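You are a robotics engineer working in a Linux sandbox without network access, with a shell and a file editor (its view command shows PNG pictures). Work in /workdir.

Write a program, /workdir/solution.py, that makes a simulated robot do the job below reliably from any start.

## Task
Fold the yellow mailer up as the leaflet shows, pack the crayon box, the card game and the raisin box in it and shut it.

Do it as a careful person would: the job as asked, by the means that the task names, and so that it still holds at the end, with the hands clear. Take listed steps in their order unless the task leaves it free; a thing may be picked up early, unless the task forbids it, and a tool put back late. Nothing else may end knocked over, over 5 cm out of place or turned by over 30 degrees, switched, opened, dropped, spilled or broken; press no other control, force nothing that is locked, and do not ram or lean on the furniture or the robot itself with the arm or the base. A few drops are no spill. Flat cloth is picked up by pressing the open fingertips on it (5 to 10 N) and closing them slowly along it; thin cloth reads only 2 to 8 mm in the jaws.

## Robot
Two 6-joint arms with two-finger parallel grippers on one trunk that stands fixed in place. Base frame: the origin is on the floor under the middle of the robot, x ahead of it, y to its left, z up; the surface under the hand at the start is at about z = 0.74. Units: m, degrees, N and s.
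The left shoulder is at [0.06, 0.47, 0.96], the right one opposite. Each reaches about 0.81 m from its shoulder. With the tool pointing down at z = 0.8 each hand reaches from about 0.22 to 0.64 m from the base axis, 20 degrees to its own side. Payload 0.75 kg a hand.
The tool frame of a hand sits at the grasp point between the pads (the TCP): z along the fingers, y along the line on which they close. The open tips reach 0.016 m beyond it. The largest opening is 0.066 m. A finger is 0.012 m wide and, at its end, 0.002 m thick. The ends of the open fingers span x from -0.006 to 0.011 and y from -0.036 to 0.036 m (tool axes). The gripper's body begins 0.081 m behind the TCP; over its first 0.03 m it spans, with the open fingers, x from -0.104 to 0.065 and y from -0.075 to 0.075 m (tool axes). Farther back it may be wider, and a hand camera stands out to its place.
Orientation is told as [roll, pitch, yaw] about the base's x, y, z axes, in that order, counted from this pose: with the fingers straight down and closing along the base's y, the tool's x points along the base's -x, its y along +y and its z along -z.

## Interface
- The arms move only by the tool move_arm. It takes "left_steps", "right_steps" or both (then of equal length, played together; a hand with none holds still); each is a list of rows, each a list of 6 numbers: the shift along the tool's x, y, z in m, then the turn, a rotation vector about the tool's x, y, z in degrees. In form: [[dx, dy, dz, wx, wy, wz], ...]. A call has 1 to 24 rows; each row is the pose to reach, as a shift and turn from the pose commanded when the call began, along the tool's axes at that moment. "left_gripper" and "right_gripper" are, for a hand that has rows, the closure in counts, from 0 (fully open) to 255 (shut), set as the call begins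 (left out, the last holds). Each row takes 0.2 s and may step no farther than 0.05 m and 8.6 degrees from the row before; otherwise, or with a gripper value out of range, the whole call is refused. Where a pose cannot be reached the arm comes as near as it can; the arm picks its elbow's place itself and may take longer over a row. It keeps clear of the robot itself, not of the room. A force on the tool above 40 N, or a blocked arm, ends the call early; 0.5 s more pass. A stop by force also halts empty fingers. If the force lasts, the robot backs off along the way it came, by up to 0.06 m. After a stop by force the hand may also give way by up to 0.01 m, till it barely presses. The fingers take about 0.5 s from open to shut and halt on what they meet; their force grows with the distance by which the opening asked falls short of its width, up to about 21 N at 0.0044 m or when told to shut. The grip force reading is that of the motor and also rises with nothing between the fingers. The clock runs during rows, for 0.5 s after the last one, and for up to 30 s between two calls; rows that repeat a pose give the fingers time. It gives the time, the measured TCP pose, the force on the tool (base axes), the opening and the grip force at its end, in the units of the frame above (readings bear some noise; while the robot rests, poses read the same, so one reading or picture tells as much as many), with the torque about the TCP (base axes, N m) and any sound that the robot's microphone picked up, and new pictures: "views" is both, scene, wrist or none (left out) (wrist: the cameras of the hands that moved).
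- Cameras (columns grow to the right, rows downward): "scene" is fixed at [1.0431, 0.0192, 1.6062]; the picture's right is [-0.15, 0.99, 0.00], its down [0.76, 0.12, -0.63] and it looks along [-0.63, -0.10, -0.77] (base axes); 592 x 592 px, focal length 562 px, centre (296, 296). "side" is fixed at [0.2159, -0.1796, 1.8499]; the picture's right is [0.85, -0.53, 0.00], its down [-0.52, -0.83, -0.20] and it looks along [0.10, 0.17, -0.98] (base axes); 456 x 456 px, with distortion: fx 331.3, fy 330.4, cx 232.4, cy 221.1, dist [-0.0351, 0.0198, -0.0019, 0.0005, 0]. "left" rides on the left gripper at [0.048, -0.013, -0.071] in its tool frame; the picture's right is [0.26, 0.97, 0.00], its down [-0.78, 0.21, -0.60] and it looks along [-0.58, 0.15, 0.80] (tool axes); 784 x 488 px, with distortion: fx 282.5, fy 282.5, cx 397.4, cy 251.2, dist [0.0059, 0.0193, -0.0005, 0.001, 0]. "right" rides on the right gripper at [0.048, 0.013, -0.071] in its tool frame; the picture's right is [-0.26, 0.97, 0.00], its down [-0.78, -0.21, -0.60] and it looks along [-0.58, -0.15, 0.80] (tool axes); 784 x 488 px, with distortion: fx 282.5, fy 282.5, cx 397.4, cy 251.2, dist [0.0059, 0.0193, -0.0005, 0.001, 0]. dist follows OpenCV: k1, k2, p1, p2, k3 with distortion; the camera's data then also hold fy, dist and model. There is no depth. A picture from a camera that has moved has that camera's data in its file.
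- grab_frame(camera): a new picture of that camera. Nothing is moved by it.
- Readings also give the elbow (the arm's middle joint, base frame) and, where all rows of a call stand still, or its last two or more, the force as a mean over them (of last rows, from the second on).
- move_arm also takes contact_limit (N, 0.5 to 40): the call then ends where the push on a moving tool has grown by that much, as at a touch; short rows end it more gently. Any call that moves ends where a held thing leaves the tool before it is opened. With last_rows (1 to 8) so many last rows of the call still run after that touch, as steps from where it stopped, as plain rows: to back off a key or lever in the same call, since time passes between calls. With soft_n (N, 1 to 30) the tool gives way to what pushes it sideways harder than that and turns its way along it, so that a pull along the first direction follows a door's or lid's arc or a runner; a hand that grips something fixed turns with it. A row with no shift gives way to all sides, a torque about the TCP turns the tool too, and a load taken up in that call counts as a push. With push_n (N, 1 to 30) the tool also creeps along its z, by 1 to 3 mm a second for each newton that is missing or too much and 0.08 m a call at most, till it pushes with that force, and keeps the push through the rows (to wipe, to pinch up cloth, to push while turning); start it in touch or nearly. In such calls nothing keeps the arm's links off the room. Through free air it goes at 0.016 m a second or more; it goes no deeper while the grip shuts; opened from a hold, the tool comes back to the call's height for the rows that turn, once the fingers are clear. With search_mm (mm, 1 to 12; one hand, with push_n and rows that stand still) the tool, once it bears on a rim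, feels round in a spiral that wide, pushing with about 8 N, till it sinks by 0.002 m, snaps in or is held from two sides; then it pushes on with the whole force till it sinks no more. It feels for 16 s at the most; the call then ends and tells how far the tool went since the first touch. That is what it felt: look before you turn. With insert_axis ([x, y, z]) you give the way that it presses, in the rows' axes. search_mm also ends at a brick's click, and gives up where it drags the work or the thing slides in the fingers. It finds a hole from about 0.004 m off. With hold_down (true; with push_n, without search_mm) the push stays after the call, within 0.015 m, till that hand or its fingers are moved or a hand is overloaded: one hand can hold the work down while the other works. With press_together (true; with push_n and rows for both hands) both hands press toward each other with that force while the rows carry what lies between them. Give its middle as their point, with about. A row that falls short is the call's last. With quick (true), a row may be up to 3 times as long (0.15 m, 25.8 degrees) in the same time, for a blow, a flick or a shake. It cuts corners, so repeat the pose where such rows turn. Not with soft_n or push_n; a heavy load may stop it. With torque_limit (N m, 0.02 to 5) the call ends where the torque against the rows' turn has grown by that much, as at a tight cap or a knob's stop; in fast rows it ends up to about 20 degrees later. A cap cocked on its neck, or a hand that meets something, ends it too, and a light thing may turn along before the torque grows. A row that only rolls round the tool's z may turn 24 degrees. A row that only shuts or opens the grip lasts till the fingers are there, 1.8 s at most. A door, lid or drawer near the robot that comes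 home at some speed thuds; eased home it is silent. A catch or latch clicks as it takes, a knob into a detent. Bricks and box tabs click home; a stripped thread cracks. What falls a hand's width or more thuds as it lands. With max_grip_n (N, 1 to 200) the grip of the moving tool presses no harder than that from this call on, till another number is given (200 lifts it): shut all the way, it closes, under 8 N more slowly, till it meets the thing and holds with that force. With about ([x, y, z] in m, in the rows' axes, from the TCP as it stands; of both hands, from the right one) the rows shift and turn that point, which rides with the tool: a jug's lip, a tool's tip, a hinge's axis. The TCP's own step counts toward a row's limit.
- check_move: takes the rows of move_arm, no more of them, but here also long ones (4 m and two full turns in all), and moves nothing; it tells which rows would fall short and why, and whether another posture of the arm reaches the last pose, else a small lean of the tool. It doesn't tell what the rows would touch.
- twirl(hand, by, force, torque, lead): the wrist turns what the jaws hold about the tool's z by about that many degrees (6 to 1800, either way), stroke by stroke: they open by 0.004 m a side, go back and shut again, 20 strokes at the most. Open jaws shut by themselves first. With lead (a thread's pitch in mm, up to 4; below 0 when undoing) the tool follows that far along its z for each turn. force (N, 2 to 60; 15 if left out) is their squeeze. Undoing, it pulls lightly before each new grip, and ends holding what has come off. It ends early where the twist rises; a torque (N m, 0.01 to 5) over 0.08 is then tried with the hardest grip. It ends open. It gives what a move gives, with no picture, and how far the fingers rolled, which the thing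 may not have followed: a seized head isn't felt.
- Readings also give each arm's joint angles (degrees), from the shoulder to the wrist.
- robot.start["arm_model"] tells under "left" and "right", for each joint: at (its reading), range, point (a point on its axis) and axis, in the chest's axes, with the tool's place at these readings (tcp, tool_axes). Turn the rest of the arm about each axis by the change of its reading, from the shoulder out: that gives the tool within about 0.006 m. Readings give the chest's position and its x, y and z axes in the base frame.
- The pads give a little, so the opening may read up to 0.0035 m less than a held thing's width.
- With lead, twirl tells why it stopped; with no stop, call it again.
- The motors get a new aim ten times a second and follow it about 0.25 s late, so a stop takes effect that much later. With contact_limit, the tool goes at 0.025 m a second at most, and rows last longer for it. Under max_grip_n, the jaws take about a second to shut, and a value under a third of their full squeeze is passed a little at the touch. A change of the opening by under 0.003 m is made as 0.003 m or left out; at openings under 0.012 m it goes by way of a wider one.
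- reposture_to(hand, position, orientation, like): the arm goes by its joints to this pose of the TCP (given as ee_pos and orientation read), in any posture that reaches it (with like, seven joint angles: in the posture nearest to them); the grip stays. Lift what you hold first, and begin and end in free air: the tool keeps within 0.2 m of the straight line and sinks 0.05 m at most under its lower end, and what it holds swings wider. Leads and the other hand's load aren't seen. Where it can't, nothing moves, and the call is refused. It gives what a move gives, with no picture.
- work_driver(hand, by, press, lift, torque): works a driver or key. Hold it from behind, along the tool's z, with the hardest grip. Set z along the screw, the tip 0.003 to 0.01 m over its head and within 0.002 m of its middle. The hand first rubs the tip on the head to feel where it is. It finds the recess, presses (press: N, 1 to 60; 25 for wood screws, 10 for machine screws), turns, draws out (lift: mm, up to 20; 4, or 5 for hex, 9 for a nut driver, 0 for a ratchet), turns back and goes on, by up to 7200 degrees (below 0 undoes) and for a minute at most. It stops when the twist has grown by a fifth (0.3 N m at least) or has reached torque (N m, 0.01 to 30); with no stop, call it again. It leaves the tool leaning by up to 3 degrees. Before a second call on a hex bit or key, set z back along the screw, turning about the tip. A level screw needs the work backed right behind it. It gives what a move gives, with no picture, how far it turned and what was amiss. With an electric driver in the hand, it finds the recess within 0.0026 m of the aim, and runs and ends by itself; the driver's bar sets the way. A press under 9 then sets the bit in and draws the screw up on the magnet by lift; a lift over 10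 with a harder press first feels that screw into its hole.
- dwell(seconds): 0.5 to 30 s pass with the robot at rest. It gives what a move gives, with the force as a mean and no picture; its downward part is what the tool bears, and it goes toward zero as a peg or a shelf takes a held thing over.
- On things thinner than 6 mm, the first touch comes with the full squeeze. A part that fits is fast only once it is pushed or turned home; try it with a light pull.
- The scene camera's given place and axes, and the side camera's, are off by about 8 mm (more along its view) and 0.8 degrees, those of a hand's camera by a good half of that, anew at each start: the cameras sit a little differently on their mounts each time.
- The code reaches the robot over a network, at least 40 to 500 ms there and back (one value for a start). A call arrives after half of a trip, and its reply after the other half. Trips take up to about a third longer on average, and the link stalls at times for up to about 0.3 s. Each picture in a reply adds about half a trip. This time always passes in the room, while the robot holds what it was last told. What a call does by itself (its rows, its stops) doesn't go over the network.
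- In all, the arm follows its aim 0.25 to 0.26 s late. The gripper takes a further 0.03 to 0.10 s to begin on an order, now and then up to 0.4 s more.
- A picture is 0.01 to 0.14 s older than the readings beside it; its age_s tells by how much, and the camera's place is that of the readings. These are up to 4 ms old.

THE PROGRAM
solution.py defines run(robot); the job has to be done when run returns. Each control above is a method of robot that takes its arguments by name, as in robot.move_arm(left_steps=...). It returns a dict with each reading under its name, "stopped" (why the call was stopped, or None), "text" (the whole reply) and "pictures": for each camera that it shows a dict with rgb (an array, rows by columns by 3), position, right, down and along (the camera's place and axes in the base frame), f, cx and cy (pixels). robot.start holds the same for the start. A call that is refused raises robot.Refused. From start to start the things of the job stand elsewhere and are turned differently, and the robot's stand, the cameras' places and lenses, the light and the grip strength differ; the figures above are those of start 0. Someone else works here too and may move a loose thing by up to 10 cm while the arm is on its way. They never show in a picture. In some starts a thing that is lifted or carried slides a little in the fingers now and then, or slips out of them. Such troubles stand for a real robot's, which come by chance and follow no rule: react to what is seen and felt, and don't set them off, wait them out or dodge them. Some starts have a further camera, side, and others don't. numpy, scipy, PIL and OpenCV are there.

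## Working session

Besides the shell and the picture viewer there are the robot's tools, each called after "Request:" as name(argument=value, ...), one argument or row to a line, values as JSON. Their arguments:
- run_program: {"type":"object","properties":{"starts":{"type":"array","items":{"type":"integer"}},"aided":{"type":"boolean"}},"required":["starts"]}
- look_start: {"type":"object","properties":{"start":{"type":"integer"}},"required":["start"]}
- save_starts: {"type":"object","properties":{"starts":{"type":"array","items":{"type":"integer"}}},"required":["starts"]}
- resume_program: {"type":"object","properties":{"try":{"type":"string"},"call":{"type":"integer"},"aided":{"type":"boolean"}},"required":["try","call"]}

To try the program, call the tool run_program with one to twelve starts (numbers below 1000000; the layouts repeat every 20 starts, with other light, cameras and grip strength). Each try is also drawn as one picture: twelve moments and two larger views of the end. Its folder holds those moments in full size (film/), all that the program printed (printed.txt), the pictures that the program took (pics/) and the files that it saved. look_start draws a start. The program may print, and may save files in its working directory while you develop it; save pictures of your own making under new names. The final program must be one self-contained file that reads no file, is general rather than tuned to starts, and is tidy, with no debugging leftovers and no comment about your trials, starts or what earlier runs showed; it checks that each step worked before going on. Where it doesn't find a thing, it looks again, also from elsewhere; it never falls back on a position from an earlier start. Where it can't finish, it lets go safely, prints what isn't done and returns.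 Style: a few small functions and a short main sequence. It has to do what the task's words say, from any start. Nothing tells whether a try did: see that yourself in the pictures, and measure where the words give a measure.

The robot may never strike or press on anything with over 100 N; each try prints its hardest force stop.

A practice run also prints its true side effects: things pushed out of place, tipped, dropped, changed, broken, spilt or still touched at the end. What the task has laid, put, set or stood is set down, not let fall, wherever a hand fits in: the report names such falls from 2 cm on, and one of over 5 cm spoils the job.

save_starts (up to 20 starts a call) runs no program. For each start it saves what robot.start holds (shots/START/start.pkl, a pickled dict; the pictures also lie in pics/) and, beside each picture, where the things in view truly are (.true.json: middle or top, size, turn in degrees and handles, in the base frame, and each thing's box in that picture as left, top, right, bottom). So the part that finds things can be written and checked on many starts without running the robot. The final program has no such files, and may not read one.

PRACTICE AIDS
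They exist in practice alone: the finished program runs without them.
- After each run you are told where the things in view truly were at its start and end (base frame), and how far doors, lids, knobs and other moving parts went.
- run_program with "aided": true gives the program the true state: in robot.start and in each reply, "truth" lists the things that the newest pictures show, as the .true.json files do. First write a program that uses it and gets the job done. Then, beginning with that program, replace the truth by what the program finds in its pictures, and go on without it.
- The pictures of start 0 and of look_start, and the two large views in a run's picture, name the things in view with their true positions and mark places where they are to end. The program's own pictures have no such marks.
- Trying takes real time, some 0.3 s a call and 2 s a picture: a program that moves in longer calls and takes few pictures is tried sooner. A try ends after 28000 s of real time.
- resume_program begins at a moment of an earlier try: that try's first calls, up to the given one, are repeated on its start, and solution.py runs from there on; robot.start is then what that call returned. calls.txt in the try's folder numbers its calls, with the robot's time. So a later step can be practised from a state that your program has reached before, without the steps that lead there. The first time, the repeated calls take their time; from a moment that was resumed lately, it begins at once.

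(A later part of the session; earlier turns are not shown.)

View /workdir/v/o.png

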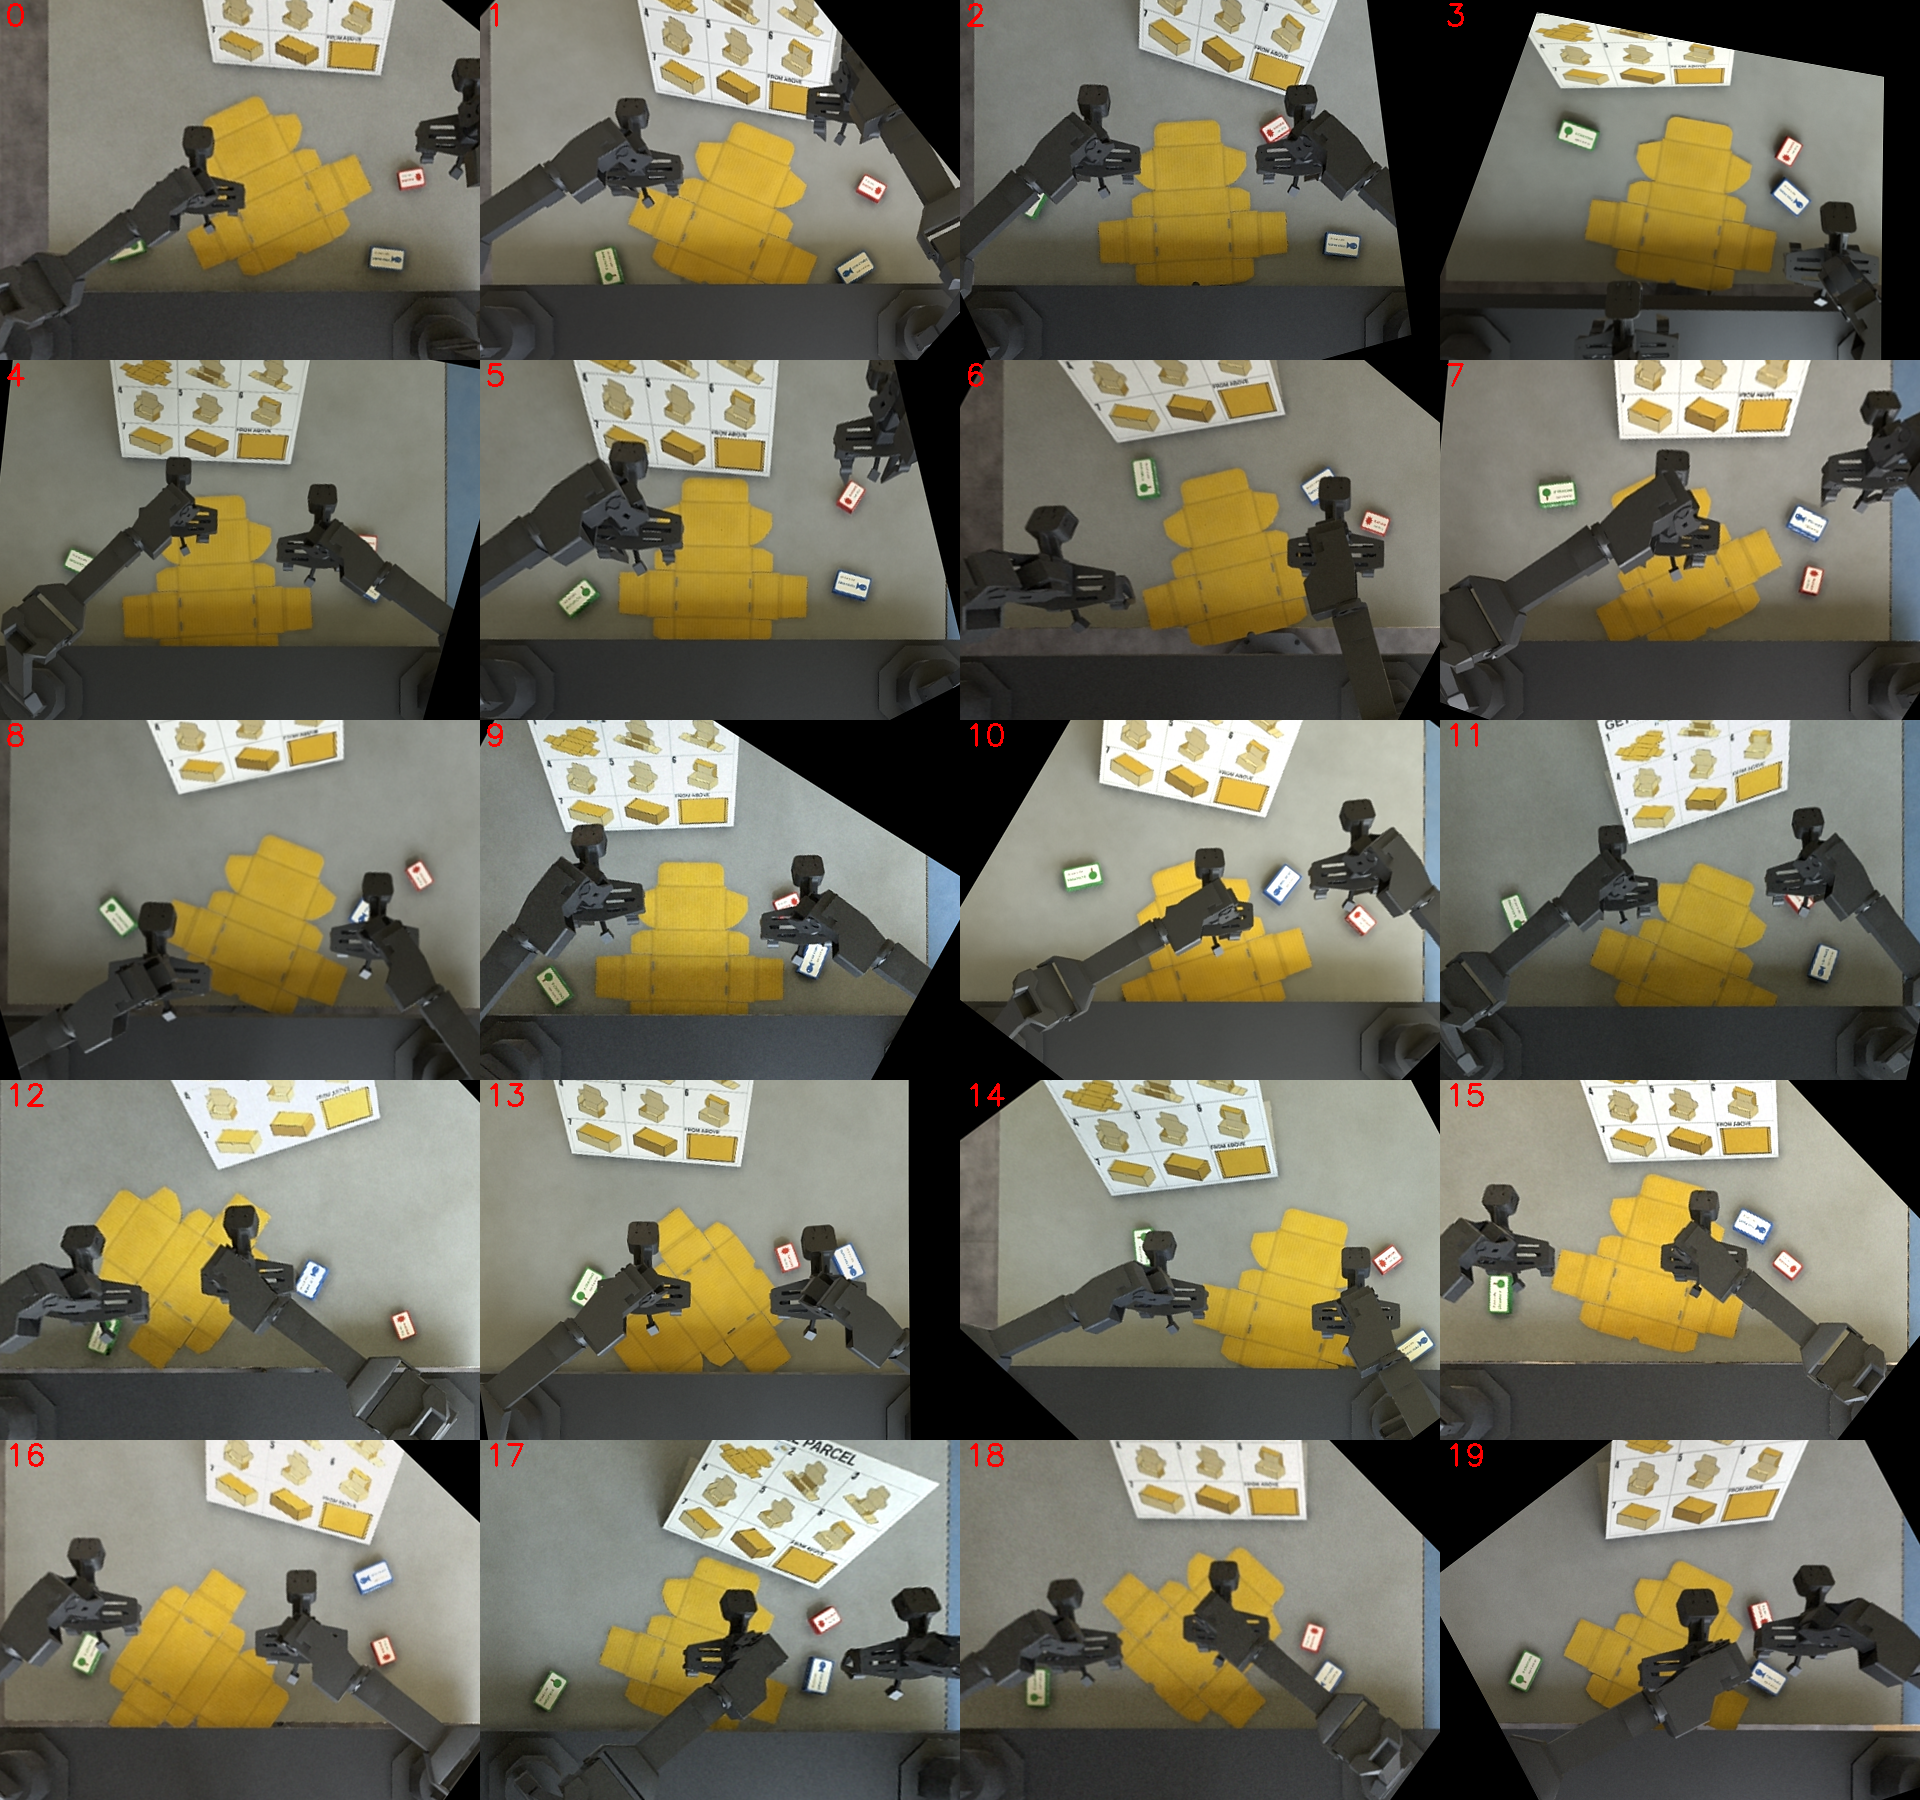

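```bash
cd /workdir && python3 -c "
import json,glob,pickle,numpy as np
# hinge data in the mailer's frame
D={}
for s in range(20):
    T={}
    for f in glob.glob(f'shots/{s}/pics/*.true.json'):
        for t in json.load(open(f))['things']: T[t['name']]=t
    m=T['yellow mailer']; a=np.radians(m['yaw']); c=np.array(m['centre'])
    if 'yellow mailer lid' in T and 'yellow mailer front wall' in T:
        d=np.array(T['yellow mailer lid']['centre'])-np.array(T['yellow mailer front wall']['centre']); a=np.arctan2(d[1],d[0])-np.pi/2
    R=np.array([[np.cos(a),np.sin(a),0],[-np.sin(a),np.cos(a),0],[0,0,1]])
    for n,t in T.items():
        if 'pivot' in t:
            D.setdefault(n,[]).append(np.r_[R@(np.array(t['centre'])-c),R@(np.array(t['pivot'])-c),R@np.array(t['axis']),R@(np.array(t.get('handles',[c])[0])-c),t['shut_open']])
np.set_printoptions(precision=1,suppress=True,linewidth=200)
for n,v in sorted(D.items()):
    v=np.array(v); m=v.mean(0)
    print(n[14:].ljust(18),len(v),'c',m[:3]*1e3,'p',m[3:6]*1e3,'ax',m[6:9],'h',m[9:12]*1e3,m[12:], 'sd',(v.std(0)[:6].max()*1e3).round(1))
"
cat > solution.py <<'E'
import numpy as np
from scipy.spatial.transform import Rotation as Rot
def run(robot):
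    print([a for a in dir(robot) if not a.startswith('_')])
    r=robot.reposture_to(hand='left',position=[0.66,0.06,0.99],orientation=[0,-20,-10])
    print(r['text'])
    r=robot.grab_frame(camera='left')
    print(r['text'],r.keys())
    r=robot.reposture_to(hand='left',position=[0.68,0.0,0.95],orientation=[0,-45,-10])
    print(r['text'])
    r=robot.grab_frame(camera='left')
    r=robot.move_arm(left_steps=[[0,0,0,0,0,0]]*3,left_gripper=255,views='both')
    print(r['text'],r.keys())
    r=robot.check_move(left_steps=[[0,0,0.3,0,0,0]])
    print(r)
E
```

```text
back wall          14 c [-0.1 89.3  0. ] p [-0.  56.6  0. ] ax [1. 0. 0.] h [0. 0. 0.] [90.  0.] sd 0.6
front wall         16 c [ -0.  -88.7   0. ] p [ -0.2 -56.5   0. ] ax [-1.  0.  0.] h [0. 0. 0.] [90.  0.] sd 0.4
left back ear      14 c [-119.8   87.9    0. ] p [-94.6  89.8   0. ] ax [0. 1. 0.] h [-139.1   83.9    0. ] [90.  0.] sd 0.6
left front ear     16 c [-120.2  -87.4    0. ] p [-94.9 -89.7   0. ] ax [0. 1. 0.] h [-139.5  -83.5    0. ] [90.  0.] sd 0.5
left inner wall    13 c [-201.9    0.3    0. ] p [-169.8    0.3    0. ] ax [0. 1. 0.] h [-226.4    0.1    0. ] [90.  0.] sd 0.9
left lid wing      8 c [-111.2  176.7    0. ] p [-87.  174.8   0. ] ax [-0.  1.  0.] h [-135.2  187.6    0. ] [90.  0.] sd 0.7
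left outer wall    19 c [-131.1    0.1    0. ] p [-98.4   0.1   0. ] ax [0. 1. 0.] h [0. 0. 0.] [90.  0.] sd 0.7
left wall top      16 c [-166.7    0.1    0. ] p [-163.3    0.1    0. ] ax [0. 1. 0.] h [0. 0. 0.] [90.  0.] sd 0.7
lid                10 c [ -0.  176.7   0. ] p [ -0.1 121.7   0. ] ax [ 1. -0.  0.] h [0. 0. 0.] [90.  0.] sd 0.5
right back ear     19 c [120.   87.7   0. ] p [95.  89.8  0. ] ax [-0. -1.  0.] h [139.3  83.8   0. ] [90.  0.] sd 0.7
right front ear    12 c [119.9 -87.5   0. ] p [ 94.7 -89.6   0. ] ax [-0. -1.  0.] h [139.4 -83.9   0. ] [90.  0.] sd 0.7
right inner wall   15 c [202.   -0.2   0. ] p [170.1  -0.1   0. ] ax [ 0. -1.  0.] h [226.4   0.    0. ] [90.  0.] sd 1.2
right lid wing     10 c [110.8 176.6   0. ] p [ 86.8 174.8   0. ] ax [ 0. -1.  0.] h [134.6 187.9   0. ] [90.  0.] sd 0.9
right outer wall   18 c [131.1  -0.1   0. ] p [98.3  0.   0. ] ax [-0. -1.  0.] h [0. 0. 0.] [90.  0.] sd 0.8
right wall top     16 c [166.9  -0.1   0. ] p [163.4  -0.1   0. ] ax [ 0. -1.  0.] h [0. 0. 0.] [90.  0.] sd 1.0
tuck flap          4 c [ -0.1 260.2   0. ] p [  0.  230.9   0. ] ax [ 1. -0.  0.] h [  0.  281.3   0. ] [90.  0.] sd 0.6
```

Request:
run_program(
  starts=[0],
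  aided=true,
)

```text
start 0: the program crashed; ended at 0 s after 1 calls; force stops 0; side effects: none; picture: runs/002_start0/film.png
truly, at the start (base frame, m): yellow mailer middle [0.373, -0.103, 0.741], turned -65.0 degrees; crayon box middle [0.285, 0.28, 0.748], turned 108.0 degrees; yellow mailer inside top [0.377, -0.101, 0.743], turned -65.0 degrees; card game middle [0.255, -0.371, 0.749], turned 83.0 degrees; raisin box middle [0.454, -0.432, 0.749], turned 100.0 degrees; yellow mailer left outer wall middle [0.318, 0.016, 0.741], turned to -0.0 degrees (shut 90.0, open 0.0); yellow mailer left back ear middle [0.402, 0.043, 0.741], turned to 0.0 degrees (shut 90.0, open 0.0); yellow mailer left wall top middle [0.303, 0.048, 0.741], turned to 0.0 degrees (shut 90.0, open 0.0); yellow mailer left inner wall middle [0.288, 0.08, 0.741], turned to 0.0 degrees (shut 90.0, open 0.0); yellow mailer left front ear middle [0.243, -0.031, 0.741], turned to -0.0 degrees (shut 90.0, open 0.0); yellow mailer back wall middle [0.454, -0.065, 0.741], turned to -0.0 degrees (shut 90.0, open 0.0); yellow mailer left lid wing middle [0.486, 0.073, 0.741], turned to 0.0 degrees (shut 90.0, open 0.0); yellow mailer front wall middle [0.293, -0.14, 0.741], turned to 0.0 degrees (shut 90.0, open 0.0); yellow mailer lid middle [0.533, -0.028, 0.741], turned to -0.0 degrees (shut 90.0, open 0.0); yellow mailer right back ear middle [0.504, -0.174, 0.741], turned to 0.0 degrees (shut 90.0, open 0.0); yellow mailer right outer wall middle [0.429, -0.221, 0.741], turned to -0.0 degrees (shut 90.0, open 0.0)
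truly, at the end (base frame, m): yellow mailer middle [0.373, -0.103, 0.741], turned -65.0 degrees; crayon box middle [0.285, 0.28, 0.748], turned 108.0 degrees; yellow mailer inside top [0.377, -0.101, 0.743], turned -65.0 degrees; card game middle [0.255, -0.371, 0.749], turned 83.0 degrees; raisin box middle [0.454, -0.432, 0.749], turned 100.0 degrees; yellow mailer left outer wall middle [0.318, 0.016, 0.741], turned to -0.0 degrees (shut 90.0, open 0.0); yellow mailer left back ear middle [0.402, 0.043, 0.741], turned to 0.0 degrees (shut 90.0, open 0.0); yellow mailer left wall top middle [0.303, 0.048, 0.741], turned to 0.0 degrees (shut 90.0, open 0.0); yellow mailer left inner wall middle [0.288, 0.08, 0.741], turned to 0.0 degrees (shut 90.0, open 0.0); yellow mailer left front ear middle [0.243, -0.031, 0.741], turned to -0.0 degrees (shut 90.0, open 0.0); yellow mailer back wall middle [0.454, -0.065, 0.741], turned to -0.0 degrees (shut 90.0, open 0.0); yellow mailer left lid wing middle [0.486, 0.073, 0.741], turned to 0.0 degrees (shut 90.0, open 0.0); yellow mailer front wall middle [0.293, -0.14, 0.741], turned to 0.0 degrees (shut 90.0, open 0.0); yellow mailer lid middle [0.533, -0.028, 0.741], turned to -0.0 degrees (shut 90.0, open 0.0); yellow mailer right back ear middle [0.504, -0.174, 0.741], turned to 0.0 degrees (shut 90.0, open 0.0); yellow mailer right outer wall middle [0.429, -0.221, 0.741], turned to -0.0 degrees (shut 90.0, open 0.0)
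truly, parts that move: yellow mailer left outer wall turns from 90 (shut) to 0 (open) degrees: -0 at the start, -0 to -0 on the way, -0 at the end; yellow mailer left back ear turns from 90 (shut) to 0 (open) degrees: 0 at the start, 0 to 0 on the way, 0 at the end; yellow mailer left wall top turns from 90 (shut) to 0 (open) degrees: 0 at the start, 0 to 0 on the way, 0 at the end; yellow mailer left inner wall turns from 90 (shut) to 0 (open) degrees: 0 at the start, 0 to 0 on the way, 0 at the end; yellow mailer left front ear turns from 90 (shut) to 0 (open) degrees: -0 at the start, -0 to -0 on the way, -0 at the end; yellow mailer back wall turns from 90 (shut) to 0 (open) degrees: -0 at the start, -0 to -0 on the way, -0 at the end; yellow mailer left lid wing turns from 90 (shut) to 0 (open) degrees: 0 at the start, 0 to 0 on the way, 0 at the end; yellow mailer front wall turns from 90 (shut) to 0 (open) degrees: 0 at the start, 0 to 0 on the way, 0 at the end
['Refused', 'start']
Traceback (most recent call last):
  File "solution.py", line 5, in run
    r=robot.reposture_to(hand='left',position=[0.66,0.06,0.99],orientation=[0,-20,-10])
Refused: it found no way there; nothing moved
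```

```bash
cd /workdir && python3 -c "
import pickle,numpy as np,cv2
from PIL import Image
ims=[]
for s,box in [(3,(285,60,555,320)),(11,(345,80,592,400))]:
    im=Image.open(f'shots/{s}/pics/000_scene.png').crop(box); ims.append(im.resize((im.width*3,im.height*3),Image.LANCZOS))
W=Image.new('RGB',(sum(i.width for i in ims),max(i.height for i in ims)));x=0
for i in ims: W.paste(i,(x,0)); x+=i.width
W.save('v/a.png')
"
cat > solution.py <<'E'
import numpy as np
def run(robot):
    for p,o in [([0.62,0.05,0.99],[0,-20,-10]),([0.66,0.05,0.99],[0,-45,-10]),([0.72,0.0,0.98],[0,-45,-20]),([0.72,0.05,0.92],[0,-45,-20])]:
        try:
            r=robot.reposture_to(hand='left',position=p,orientation=o)
            print(r['text'])
            r=robot.grab_frame(camera='left')
        except robot.Refused as e: print(e)
    r=robot.move_arm(left_steps=[[0,0,0,0,0,0]]*3,left_gripper=255,views='both')
    print(r['text'],r.keys())
    r=robot.check_move(left_steps=[[0,0,0.3,0,0,0]])
    print(r)
E
```

```text
(no output)
```

Request:
run_program(
  starts=[4],
)

```text
start 4: the program ran to its end; ended at 2 s after 6 calls; force stops 0; side effects: none; picture: runs/003_start4/film.png
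truly, at the start (base frame, m): yellow mailer middle [0.267, 0.053, 0.741], turned -87.0 degrees; crayon box middle [0.384, 0.382, 0.748], turned 67.0 degrees; yellow mailer inside top [0.271, 0.053, 0.743], turned -87.0 degrees; card game middle [0.338, -0.318, 0.749], turned -125.0 degrees; raisin box middle [0.435, -0.309, 0.749], turned -94.0 degrees; yellow mailer left lid wing middle [0.438, 0.172, 0.741], turned to 0.0 degrees (shut 90.0, open 0.0); yellow mailer left back ear middle [0.349, 0.177, 0.741], turned to 0.0 degrees (shut 90.0, open 0.0); yellow mailer back wall middle [0.356, 0.057, 0.741], turned to -0.0 degrees (shut 90.0, open 0.0); yellow mailer lid middle [0.444, 0.062, 0.741], turned to -0.0 degrees (shut 90.0, open 0.0); yellow mailer left outer wall middle [0.261, 0.184, 0.741], turned to -0.0 degrees (shut 90.0, open 0.0); yellow mailer tuck flap middle [0.527, 0.066, 0.741], turned to -0.0 degrees (shut 90.0, open 0.0); yellow mailer left wall top middle [0.259, 0.219, 0.741], turned to 0.0 degrees (shut 90.0, open 0.0); yellow mailer right wall top middle [0.276, -0.114, 0.741], turned to 0.0 degrees (shut 90.0, open 0.0); yellow mailer right inner wall middle [0.277, -0.149, 0.741], turned to 0.0 degrees (shut 90.0, open 0.0); yellow mailer right back ear middle [0.361, -0.063, 0.741], turned to 0.0 degrees (shut 90.0, open 0.0); yellow mailer right outer wall middle [0.274, -0.078, 0.741], turned to -0.0 degrees (shut 90.0, open 0.0)
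truly, at the end (base frame, m): yellow mailer middle [0.267, 0.053, 0.741], turned -87.0 degrees; crayon box middle [0.384, 0.382, 0.748], turned 67.0 degrees; yellow mailer inside top [0.271, 0.053, 0.743], turned -87.0 degrees; card game middle [0.338, -0.318, 0.749], turned -125.0 degrees; raisin box middle [0.435, -0.309, 0.749], turned -94.0 degrees; yellow mailer left lid wing middle [0.438, 0.172, 0.741], turned to 0.0 degrees (shut 90.0, open 0.0); yellow mailer left back ear middle [0.349, 0.177, 0.741], turned to 0.0 degrees (shut 90.0, open 0.0); yellow mailer back wall middle [0.356, 0.057, 0.741], turned to -0.0 degrees (shut 90.0, open 0.0); yellow mailer lid middle [0.444, 0.062, 0.741], turned to -0.0 degrees (shut 90.0, open 0.0); yellow mailer left outer wall middle [0.261, 0.184, 0.741], turned to -0.0 degrees (shut 90.0, open 0.0); yellow mailer tuck flap middle [0.527, 0.066, 0.741], turned to -0.0 degrees (shut 90.0, open 0.0); yellow mailer left wall top middle [0.259, 0.219, 0.741], turned to 0.0 degrees (shut 90.0, open 0.0); yellow mailer right wall top middle [0.276, -0.114, 0.741], turned to 0.0 degrees (shut 90.0, open 0.0); yellow mailer right inner wall middle [0.277, -0.149, 0.741], turned to 0.0 degrees (shut 90.0, open 0.0); yellow mailer right back ear middle [0.361, -0.063, 0.741], turned to 0.0 degrees (shut 90.0, open 0.0); yellow mailer right outer wall middle [0.274, -0.078, 0.741], turned to -0.0 degrees (shut 90.0, open 0.0)
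truly, parts that move: yellow mailer left lid wing turns from 90 (shut) to 0 (open) degrees: 0 at the start, 0 to 0 on the way, 0 at the end; yellow mailer left back ear turns from 90 (shut) to 0 (open) degrees: 0 at the start, 0 to 0 on the way, 0 at the end; yellow mailer back wall turns from 90 (shut) to 0 (open) degrees: -0 at the start, -0 to -0 on the way, -0 at the end; yellow mailer lid turns from 90 (shut) to 0 (open) degrees: -0 at the start, -0 to -0 on the way, -0 at the end; yellow mailer left outer wall turns from 90 (shut) to 0 (open) degrees: -0 at the start, -0 to -0 on the way, -0 at the end; yellow mailer tuck flap turns from 90 (shut) to 0 (open) degrees: -0 at the start, -0 to -0 on the way, -0 at the end; yellow mailer left wall top turns from 90 (shut) to 0 (open) degrees: 0 at the start, 0 to 0 on the way, 0 at the end; yellow mailer right wall top turns from 90 (shut) to 0 (open) degrees: 0 at the start, 0 to 0 on the way, 0 at the end
it found no way there; nothing moved
it found no way there; nothing moved
it found no way there; nothing moved
it found no way there; nothing moved
time_s: 2.0
left_ee_pos: [0.3933, 0.1347, 0.9752]
left_orientation: [0.6, 0.8, -0.2]
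left_contact_force: [-1.5, 0.7, -0.7]
left_mean force: [-1.01, 0.44, -0.8]
left_wrist_torque: [-0.09, -0.13, 0.02]
left_width: 0.0
left_finger_force: 24.9
left_joint angles: [45.1, 24.4, 0.0, 72.0, 0.2, 84.5, 44.8]
left_elbow: [0.1861, 0.3441, 1.2081]
right_ee_pos: [0.3291, -0.1274, 1.0239]
right_orientation: [-0.8, 0.5, 0.2]
right_contact_force: [-2.4, -3.3, -2.1]
right_mean force: [-2.64, -3.35, -2.21]
right_wrist_torque: [0.2, -0.05, -0.01]
right_width: 0.066
right_finger_force: 0.0
right_joint angles: [51.9, 15.8, 0.0, 75.9, -0.1, 89.2, 51.6]
right_elbow: [0.1461, -0.3609, 1.2329]
left joints allow a turn about the tool's z of: [220.0, -130.0]
chest position: [0.0, -0.0, 0.9601]
chest axes: [[1.0, 0.0, 0.0], [0.0, 1.0, 0.0], [0.0, 0.0, 1.0]] dict_keys(['stopped', 'text', 'time_s', 'left_ee_pos', 'left_orientation', 'left_contact_force', 'left_mean force', 'left_wrist_torque', 'left_width', 'left_finger_force', 'left_joint angles', 'left_elbow', 'right_ee_pos', 'right_orientation', 'right_contact_force', 'right_mean force', 'right_wrist_torque', 'right_width', 'right_finger_force', 'right_joint angles', 'right_elbow', "left joints allow a turn about the tool's z of", 'chest position', 'chest axes', 'pictures'])
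{'stopped': None, 'text': 'every row is in reach', 'every row is in reach': '', 'pictures': {}}
```

View /workdir/v/a.png

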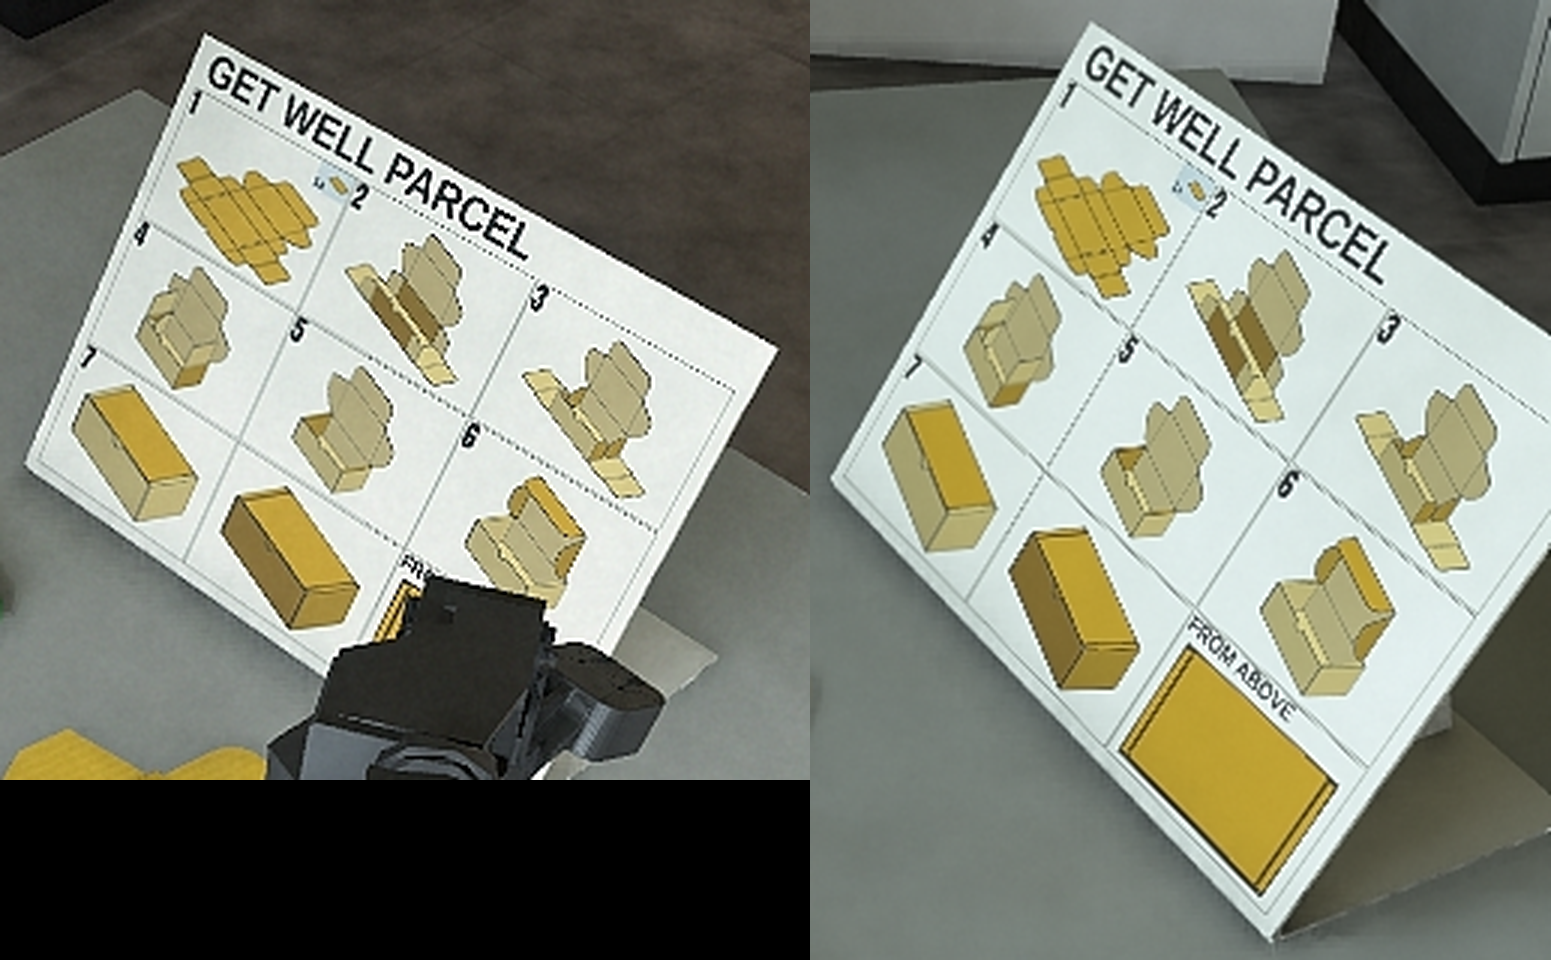

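```bash
cd /workdir && ls runs/003_start4 runs/003_start4/*/ && cat runs/003_start4/calls.txt
```

```text
runs/003_start4:
calls.txt
film
film.png
pics
printed.txt
solution.py

runs/003_start4/film/:
00_0s.png
01_0s.png
02_0s.png
03_2s.png
04_2s.png
05_2s.png
06_2s.png
07_2s.png
08_2s.png
09_2s.png
10_2s.png
11_2s.png

runs/003_start4/pics/:
000_left.json
000_left.png
000_right.json
000_right.png
000_scene.json
000_scene.png
000_side.json
000_side.png
005_left.json
005_left.png
005_scene.json
005_scene.png
1 2.0 s move_arm
2 2.3 s check_move
```

```bash
cd /workdir && python3 -c "
from PIL import Image
a=Image.open('runs/003_start4/pics/005_left.png'); b=Image.open('runs/003_start4/pics/000_left.png')
c=Image.open('shots/6/pics/000_scene.png').crop((210,100,420,330)).resize((630,690),Image.LANCZOS)
d=Image.open('shots/9/pics/000_scene.png').crop((260,10,450,200)).resize((570,570),Image.LANCZOS)
e=Image.open('runs/003_start4/film/11_2s.png'); print(e.size)
W=Image.new('RGB',(1568,488+690));W.paste(a,(0,0));W.paste(b,(784,0));W.paste(c,(0,488));W.paste(d,(630,488));W.paste(e.resize((368,368*e.height//e.width)),(1200,488));W.save('v/a.png')"
```

```text
(640, 400)
```

View /workdir/v/a.png

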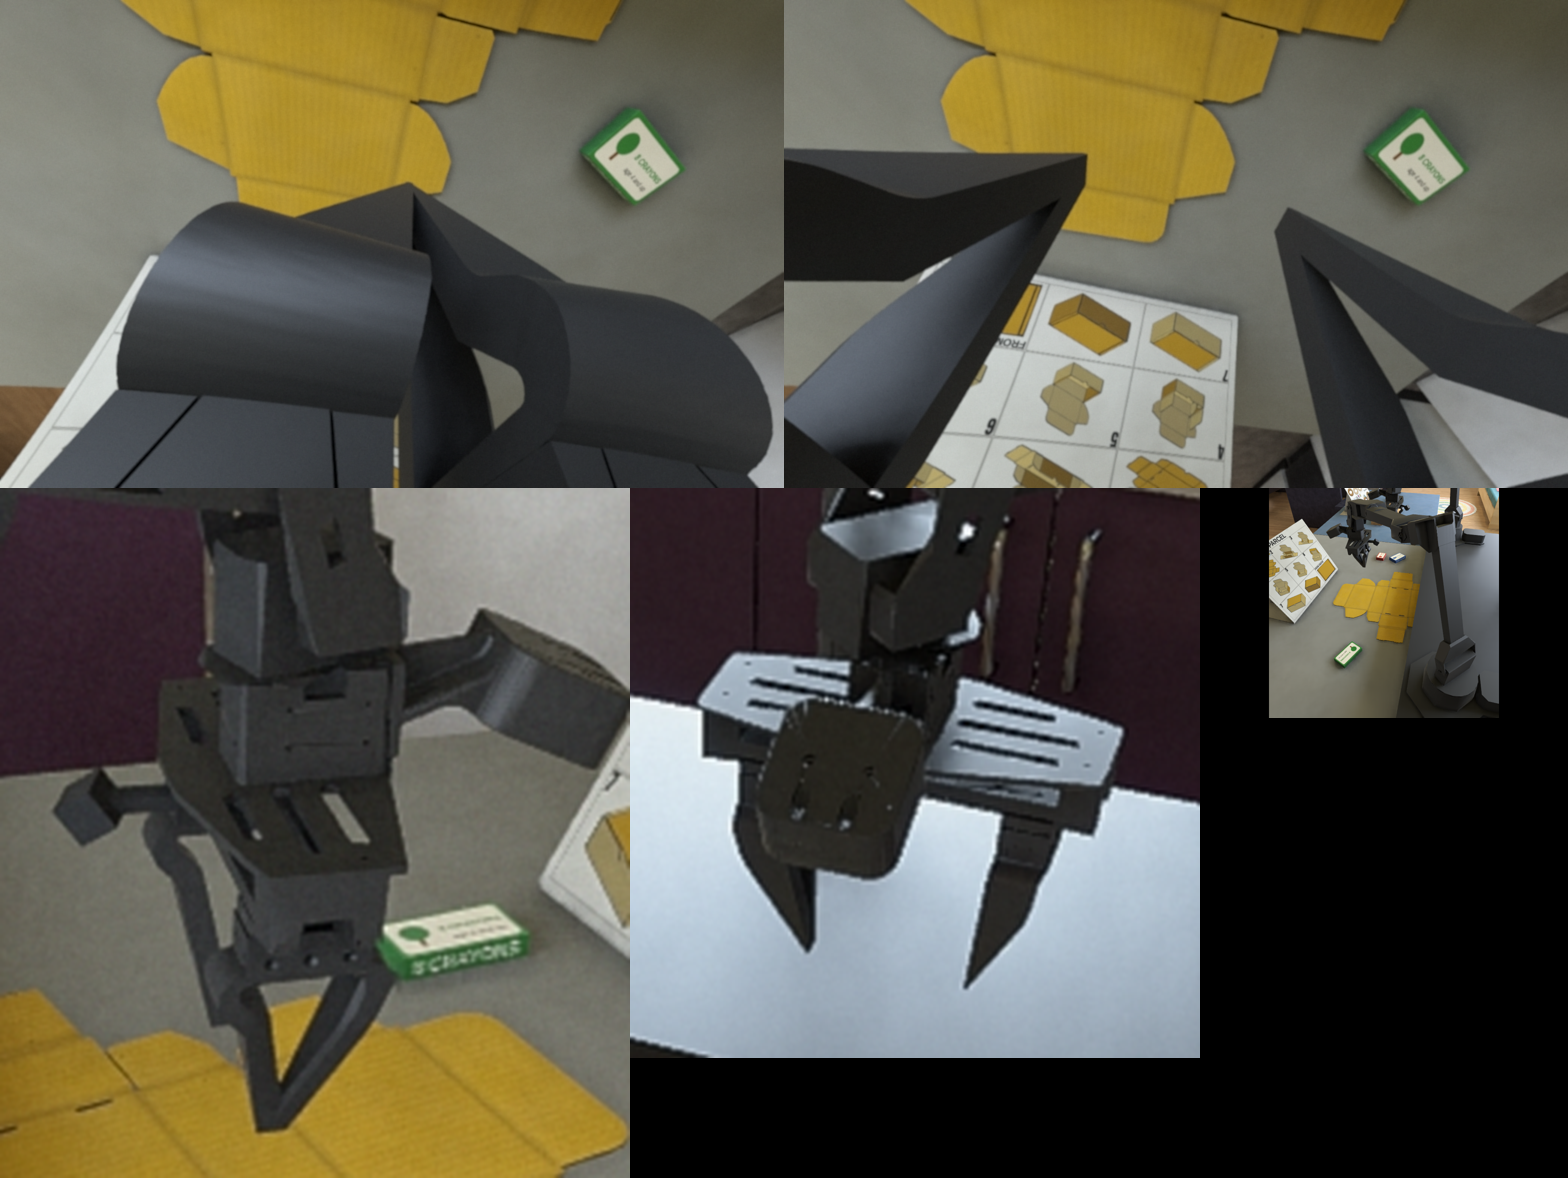

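```bash
mkdir -p /workdir/dev && cd /workdir && cat > dev/kin.py <<'E'
import numpy as np, cv2, pickle, os
from scipy.spatial.transform import Rotation as Rot
np.set_printoptions(precision=4,suppress=True,linewidth=170)
HANDS=('left','right')
SIDE={'left':1.0,'right':-1.0}
DOWN=np.diag([-1.0,1.0,-1.0])
def rot(axis,deg):
    a=np.radians(deg); c,s=np.cos(a),np.sin(a)
    if axis=='x': return np.array([[1,0,0],[0,c,-s],[0,s,c]])
    if axis=='y': return np.array([[c,0,s],[0,1,0],[-s,0,c]])
    return np.array([[c,-s,0],[s,c,0],[0,0,1]])
def pose(p,R=None):
    T=np.eye(4); T[:3,3]=p
    if R is not None: T[:3,:3]=R
    return T
def inv(T): return pose(-T[:3,:3].T@T[:3,3],T[:3,:3].T)
def apply(T,P): return np.asarray(P,float)@T[:3,:3].T+T[:3,3]
def rotvec(R): return Rot.from_matrix(R).as_rotvec(degrees=True)
def from_rpy(o): return Rot.from_euler('xyz',o,degrees=True).as_matrix()@DOWN
def to_rpy(R): return Rot.from_matrix(R@DOWN).as_euler('xyz',degrees=True)
def read_pose(r,h): return pose(r[h+'_ee_pos'],from_rpy(r[h+'_orientation']))
def read_q(r,h):
    q=r[h+'_joint angles']; s=SIDE[h]
    return np.array([-s*q[0],q[1],q[3],-s*q[4],q[5],-s*q[6]])
WRIST_TO_TCP=0.1997
TOOL=np.array([[0,0,1.],[0,1,0],[-1,0,0]])
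def fk(h,q,chain=False):
    S=np.array([0.06,0.47*SIDE[h],0.96])
    R1=rot('z',q[0]); R2=R1@rot('y',q[1]); E=S+R2@[0.06,0,0.3]
    R3=R2@rot('y',q[2]-90); W=E+R3@[0.3,0,0]
    R4=R3@rot('x',q[3]); R5=R4@rot('y',q[4]); R6=R5@rot('x',q[5])
    T=pose(W+R6[:,0]*WRIST_TO_TCP,R6@TOOL)
    if chain: return T,[S,S,E,W,W,W],[R1[:,2],R1[:,1],R1[:,1],R3[:,0],R4[:,1],R5[:,0]]
    return T
def jac(h,q):
    T,P,A=fk(h,q,True)
    return np.array([np.r_[np.cross(a,T[:3,3]-p),a] for p,a in zip(P,A)]).T
LIM=np.array([[-175,175],[-104,70],[2,178],[-175,175],[-105,126],[-175,175]])
def ik(h,T):
    S=np.array([0.06,0.47*SIDE[h],0.96]); d=T[:3,3]-T[:3,2]*WRIST_TO_TCP-S
    r=np.hypot(d[0],d[1]); L=np.linalg.norm(d); a=np.hypot(.06,.3); b=0.3
    if L>a+b-1e-4: return None
    up=np.arctan2(r,d[2])-np.arccos((a*a+L*L-b*b)/(2*a*L))
    bend=np.pi-np.arccos((a*a+b*b-L*L)/(2*a*b)); off=np.arctan2(.06,.3)
    q=np.degrees([np.arctan2(d[1],d[0]),up-off,bend+off])
    M=(rot('z',q[0])@rot('y',q[1]+q[2]-90)).T@T[:3,:3]@TOOL.T
    return np.r_[q,np.degrees([np.arctan2(M[1,0],-M[2,0]),np.arccos(np.clip(M[0,0],-1,1)),np.arctan2(M[0,1],M[0,2])])]
def reachable(h,T,m=3):
    q=ik(h,T)
    return q is not None and np.all(q>LIM[:,0]+m) and np.all(q<LIM[:,1]-m) and q[2]>22
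def lerp(A,B,t):
    w=rotvec(A[:3,:3].T@B[:3,:3])
    return pose(A[:3,3]+t*(B[:3,3]-A[:3,3]),A[:3,:3]@Rot.from_rotvec(w*t,degrees=True).as_matrix())
def aim(head,lean,roll=0.0):
    """tool leaning by lean from straight down so that the tip leads towards azimuth head; roll 0 has the fingers side by side, hand camera underneath"""
    return rot('z',head)@rot('y',-lean)@DOWN@rot('z',roll)
E
cat > dev/bot.py <<'E'
class Bot:
    def __init__(s,robot,resume=None):
        s.robot=robot; s.r=robot.start; s.log=[]; s.n=0
        s.cmd={h:pose(np.array(s.r[h+'_ee_pos'])+[0,0,0.003],DOWN) for h in HANDS}
        s.grip={h:0 for h in HANDS}
        if resume:
            L=pickle.load(open('/workdir/runs/%s/log.pkl'%resume[0],'rb'))
            e=[x for x in L if x['n']==resume[1]][-1]
            s.cmd=dict(e['cmd']); s.grip=dict(e['grip']); s.n=e['n']
    def call(s,name,**kw):
        r=getattr(s.robot,name)(**kw); s.n+=1
        if 'left_ee_pos' in r: s.r=r
        return r
    def note(s,r,tag=''):
        s.log.append(dict(n=s.n,tag=tag,cmd={h:s.cmd[h].copy() for h in HANDS},grip=dict(s.grip),r={k:v for k,v in r.items() if k!='text'}))
    def save(s):
        pickle.dump(s.log,open('log.pkl','wb'))
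    def at(s,h): return read_pose(s.r,h)
    def move(s,left=None,right=None,grip=None,step=0.045,turn=8.0,hold=0,tag='',**kw):
        ways={h:(w if isinstance(w,list) else [w]) for h,w in (('left',left),('right',right)) if w is not None}
        for h in (grip or {}): ways.setdefault(h,[s.cmd[h]])
        N=max(len(w) for w in ways.values())
        rows={h:[] for h in ways}; prev={h:s.cmd[h] for h in ways}
        for i in range(N):
            nxt={h:w[min(i,len(w)-1)] for h,w in ways.items()}
            n=max(1,int(np.ceil(max(max(np.linalg.norm(nxt[h][:3,3]-prev[h][:3,3])/step,np.linalg.norm(rotvec(prev[h][:3,:3].T@nxt[h][:3,:3]))/turn) for h in ways))))
            for h in ways: rows[h]+=[lerp(prev[h],nxt[h],(k+1)/n) for k in range(n)]
            prev=nxt
        for h in ways: rows[h]+=[prev[h]]*hold
        M=len(rows[h]); views=kw.pop('views',None)
        for i in range(0,M,24):
            a=dict(kw)
            for h in ways:
                D=[inv(s.cmd[h])@T for T in rows[h][i:i+24]]
                a[h+'_steps']=[[float(x) for x in np.r_[d[:3,3],rotvec(d[:3,:3])]] for d in D]
                if i==0 and grip and h in grip: a[h+'_gripper']=s.grip[h]=int(grip[h])
            if views and i+24>=M: a['views']=views
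            r=s.call('move_arm',**a)
            for h in ways: s.cmd[h]=rows[h][i:i+24][-1]
            if r['stopped']:
                print('STOP',s.n,r['stopped'])
                for h in ways: s.cmd[h]=s.at(h)
            s.note(r,tag)
            if r['stopped']: break
        return r
    def grab(s,cam,tag=''):
        r=s.call('grab_frame',camera=cam); s.note({**s.r,**r},tag); return r
    def jump(s,h,T,**kw):
        r=s.call('reposture_to',hand=h,position=[float(x) for x in T[:3,3]],orientation=[float(x) for x in to_rpy(T[:3,:3])],**kw)
        s.cmd[h]=T; s.note(r); return r
    def show(s,h,tag=''):
        T=s.at(h); e=(T[:3,3]-s.cmd[h][:3,3])*1e3
        print(s.n,tag,h[0],'at',(T[:3,3]*1e3).round(1),'err',e.round(1),rotvec(T[:3,:3]@s.cmd[h][:3,:3].T).round(1),'F',s.r[h+'_contact_force'],'w',s.r[h+'_width'])
def truth(r):
    t=r.get('truth'); 
    if isinstance(t,dict): t=t.get('things',t)
    return {x['name'].replace('yellow mailer ',''):x for x in (t or [])}
def angles(r):
    T=truth(r); m=T.get('yellow mailer',{})
    ab=lambda n:''.join(w[0] for w in n.split()).upper() if n not in('lid',) else 'LID'
    return ' '.join('%s=%.0f'%(ab(n),t['now']) for n,t in sorted(T.items()) if 'now' in t and abs(t['now'])>0.5)+' | %s %s t%s'%(m.get('centre'),m.get('yaw'),m.get('tilt'))
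def mailer_frame(r):
    m=truth(r)['yellow mailer']
    return pose([m['centre'][0],m['centre'][1],0.74],rot('z',m['yaw']))
E
cat > dev/mk <<'E'
#!/bin/bash
cd /workdir/dev && cat kin.py bot.py "$@" > ../solution.py
E
chmod +x dev/mk
cat > dev/t.py <<'E'
from kin import *
for s in (0,1,5):
    st=pickle.load(open(f'../shots/{s}/start.pkl','rb'))
    for h in HANDS:
        q=read_q(st,h); T=fk(h,q); U=read_pose(st,h)
        print(q,(T[:3,3]-U[:3,3])*1e3,rotvec(T[:3,:3].T@U[:3,:3]),ik(h,U)-q)
E
cd dev && python3 t.py
cat > e1.py <<'E'
def run(robot):
    b=Bot(robot); print(os.getcwd(), type(robot.start.get('truth')))
    try:
        M=mailer_frame(robot.start); c=M[:3,3]
        b.jump('right',pose([0.33,-0.33,1.0],DOWN)); b.show('right')
        b.jump('left',pose([0.33,0.25,1.0],DOWN)); b.show('left')
        for h,o in (('left','right'),('right','left')):
            s=SIDE[h]
            for p,R in [((0.33,0.1*s,1.0),aim(0,0)),((0.33,0.0*s,0.98),aim(0,-20)),((0.40,0.05*s,0.92),aim(0,0)),((0.40,0.05*s,0.88),aim(-60*s,20)),((0.33,0.05*s,0.85),aim(-90*s,0)),
                    ((0.33,0.15*s,0.82),aim(-90*s,45)),((0.33,0.15*s,0.82),aim(-90*s,45,90*s)),((0.33,0.15*s,0.82),aim(-90*s,45,0)),((0.33,0.05*s,0.80),aim(0,0)),((0.33,0.25*s,0.9),aim(0,0))]:
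                T=pose(p,R)
                if not reachable(h,T): print('unreach',p); continue
                r=b.move(**{h:T},views='wrist'); b.show(h); print('    dq',(read_q(r,h)-ik(h,T)).round(2),read_q(r,h))
            for z in (0.78,0.765,0.76,0.755,0.75,0.745,0.74,0.73,0.74,0.75,0.76,0.77,0.8):
                b.move(**{h:pose((0.42,0.24*s,z),DOWN)},grip={h:255}); b.show(h,z)
            b.move(**{h:pose((0.33,0.33*s,1.0),DOWN)})
        b.grab('scene'); b.grab('side')
    finally: b.save()
E
./mk e1.py
```

```text
[-57.3  43.7  34.6  -0.  102.8 -57. ] [ 0.4409  0.2996 -0.1898] [0.0225 0.0008 0.0048] [-0.0513 -0.0049 -0.0283 -0.0143  0.0147 -0.0497]
[ 7.8  2.2 85.2 -0.2 93.7  7.6] [ 0.3253  0.2631 -0.1775] [-0.0451 -0.0634  0.0862] [-0.053  -0.1148  0.1072  0.0354 -0.0614  0.0354]
[-53.6  24.6  72.6  -0.1  83.7 -53.3] [ 0.6638 -0.3738  0.219 ] [-0.0368 -0.0164 -0.0849] [-0.0523 -0.1265  0.245   0.0345 -0.0988 -0.1408]
[26.8 15.7 83.9  0.  81.3 26.6] [ 0.5433  0.0004 -0.2345] [-0.003  -0.0048 -0.0028] [ 0.032  -0.1053  0.1092  0.001  -0.0095  0.0291]
[-60.4  14.7  68.9  -0.1  97.3 -60.1] [-0.022  -0.7206  0.0205] [-0.0683 -0.0333 -0.109 ] [ 0.0207 -0.1034  0.1542  0.0638 -0.0081 -0.0801]
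[24.7 14.4 81.1  0.  85.5 24.4] [ 0.4103 -0.0132  0.3302] [-0.0147 -0.01    0.0968] [ 0.0201 -0.077   0.1744  0.0096 -0.1126  0.1161]
```

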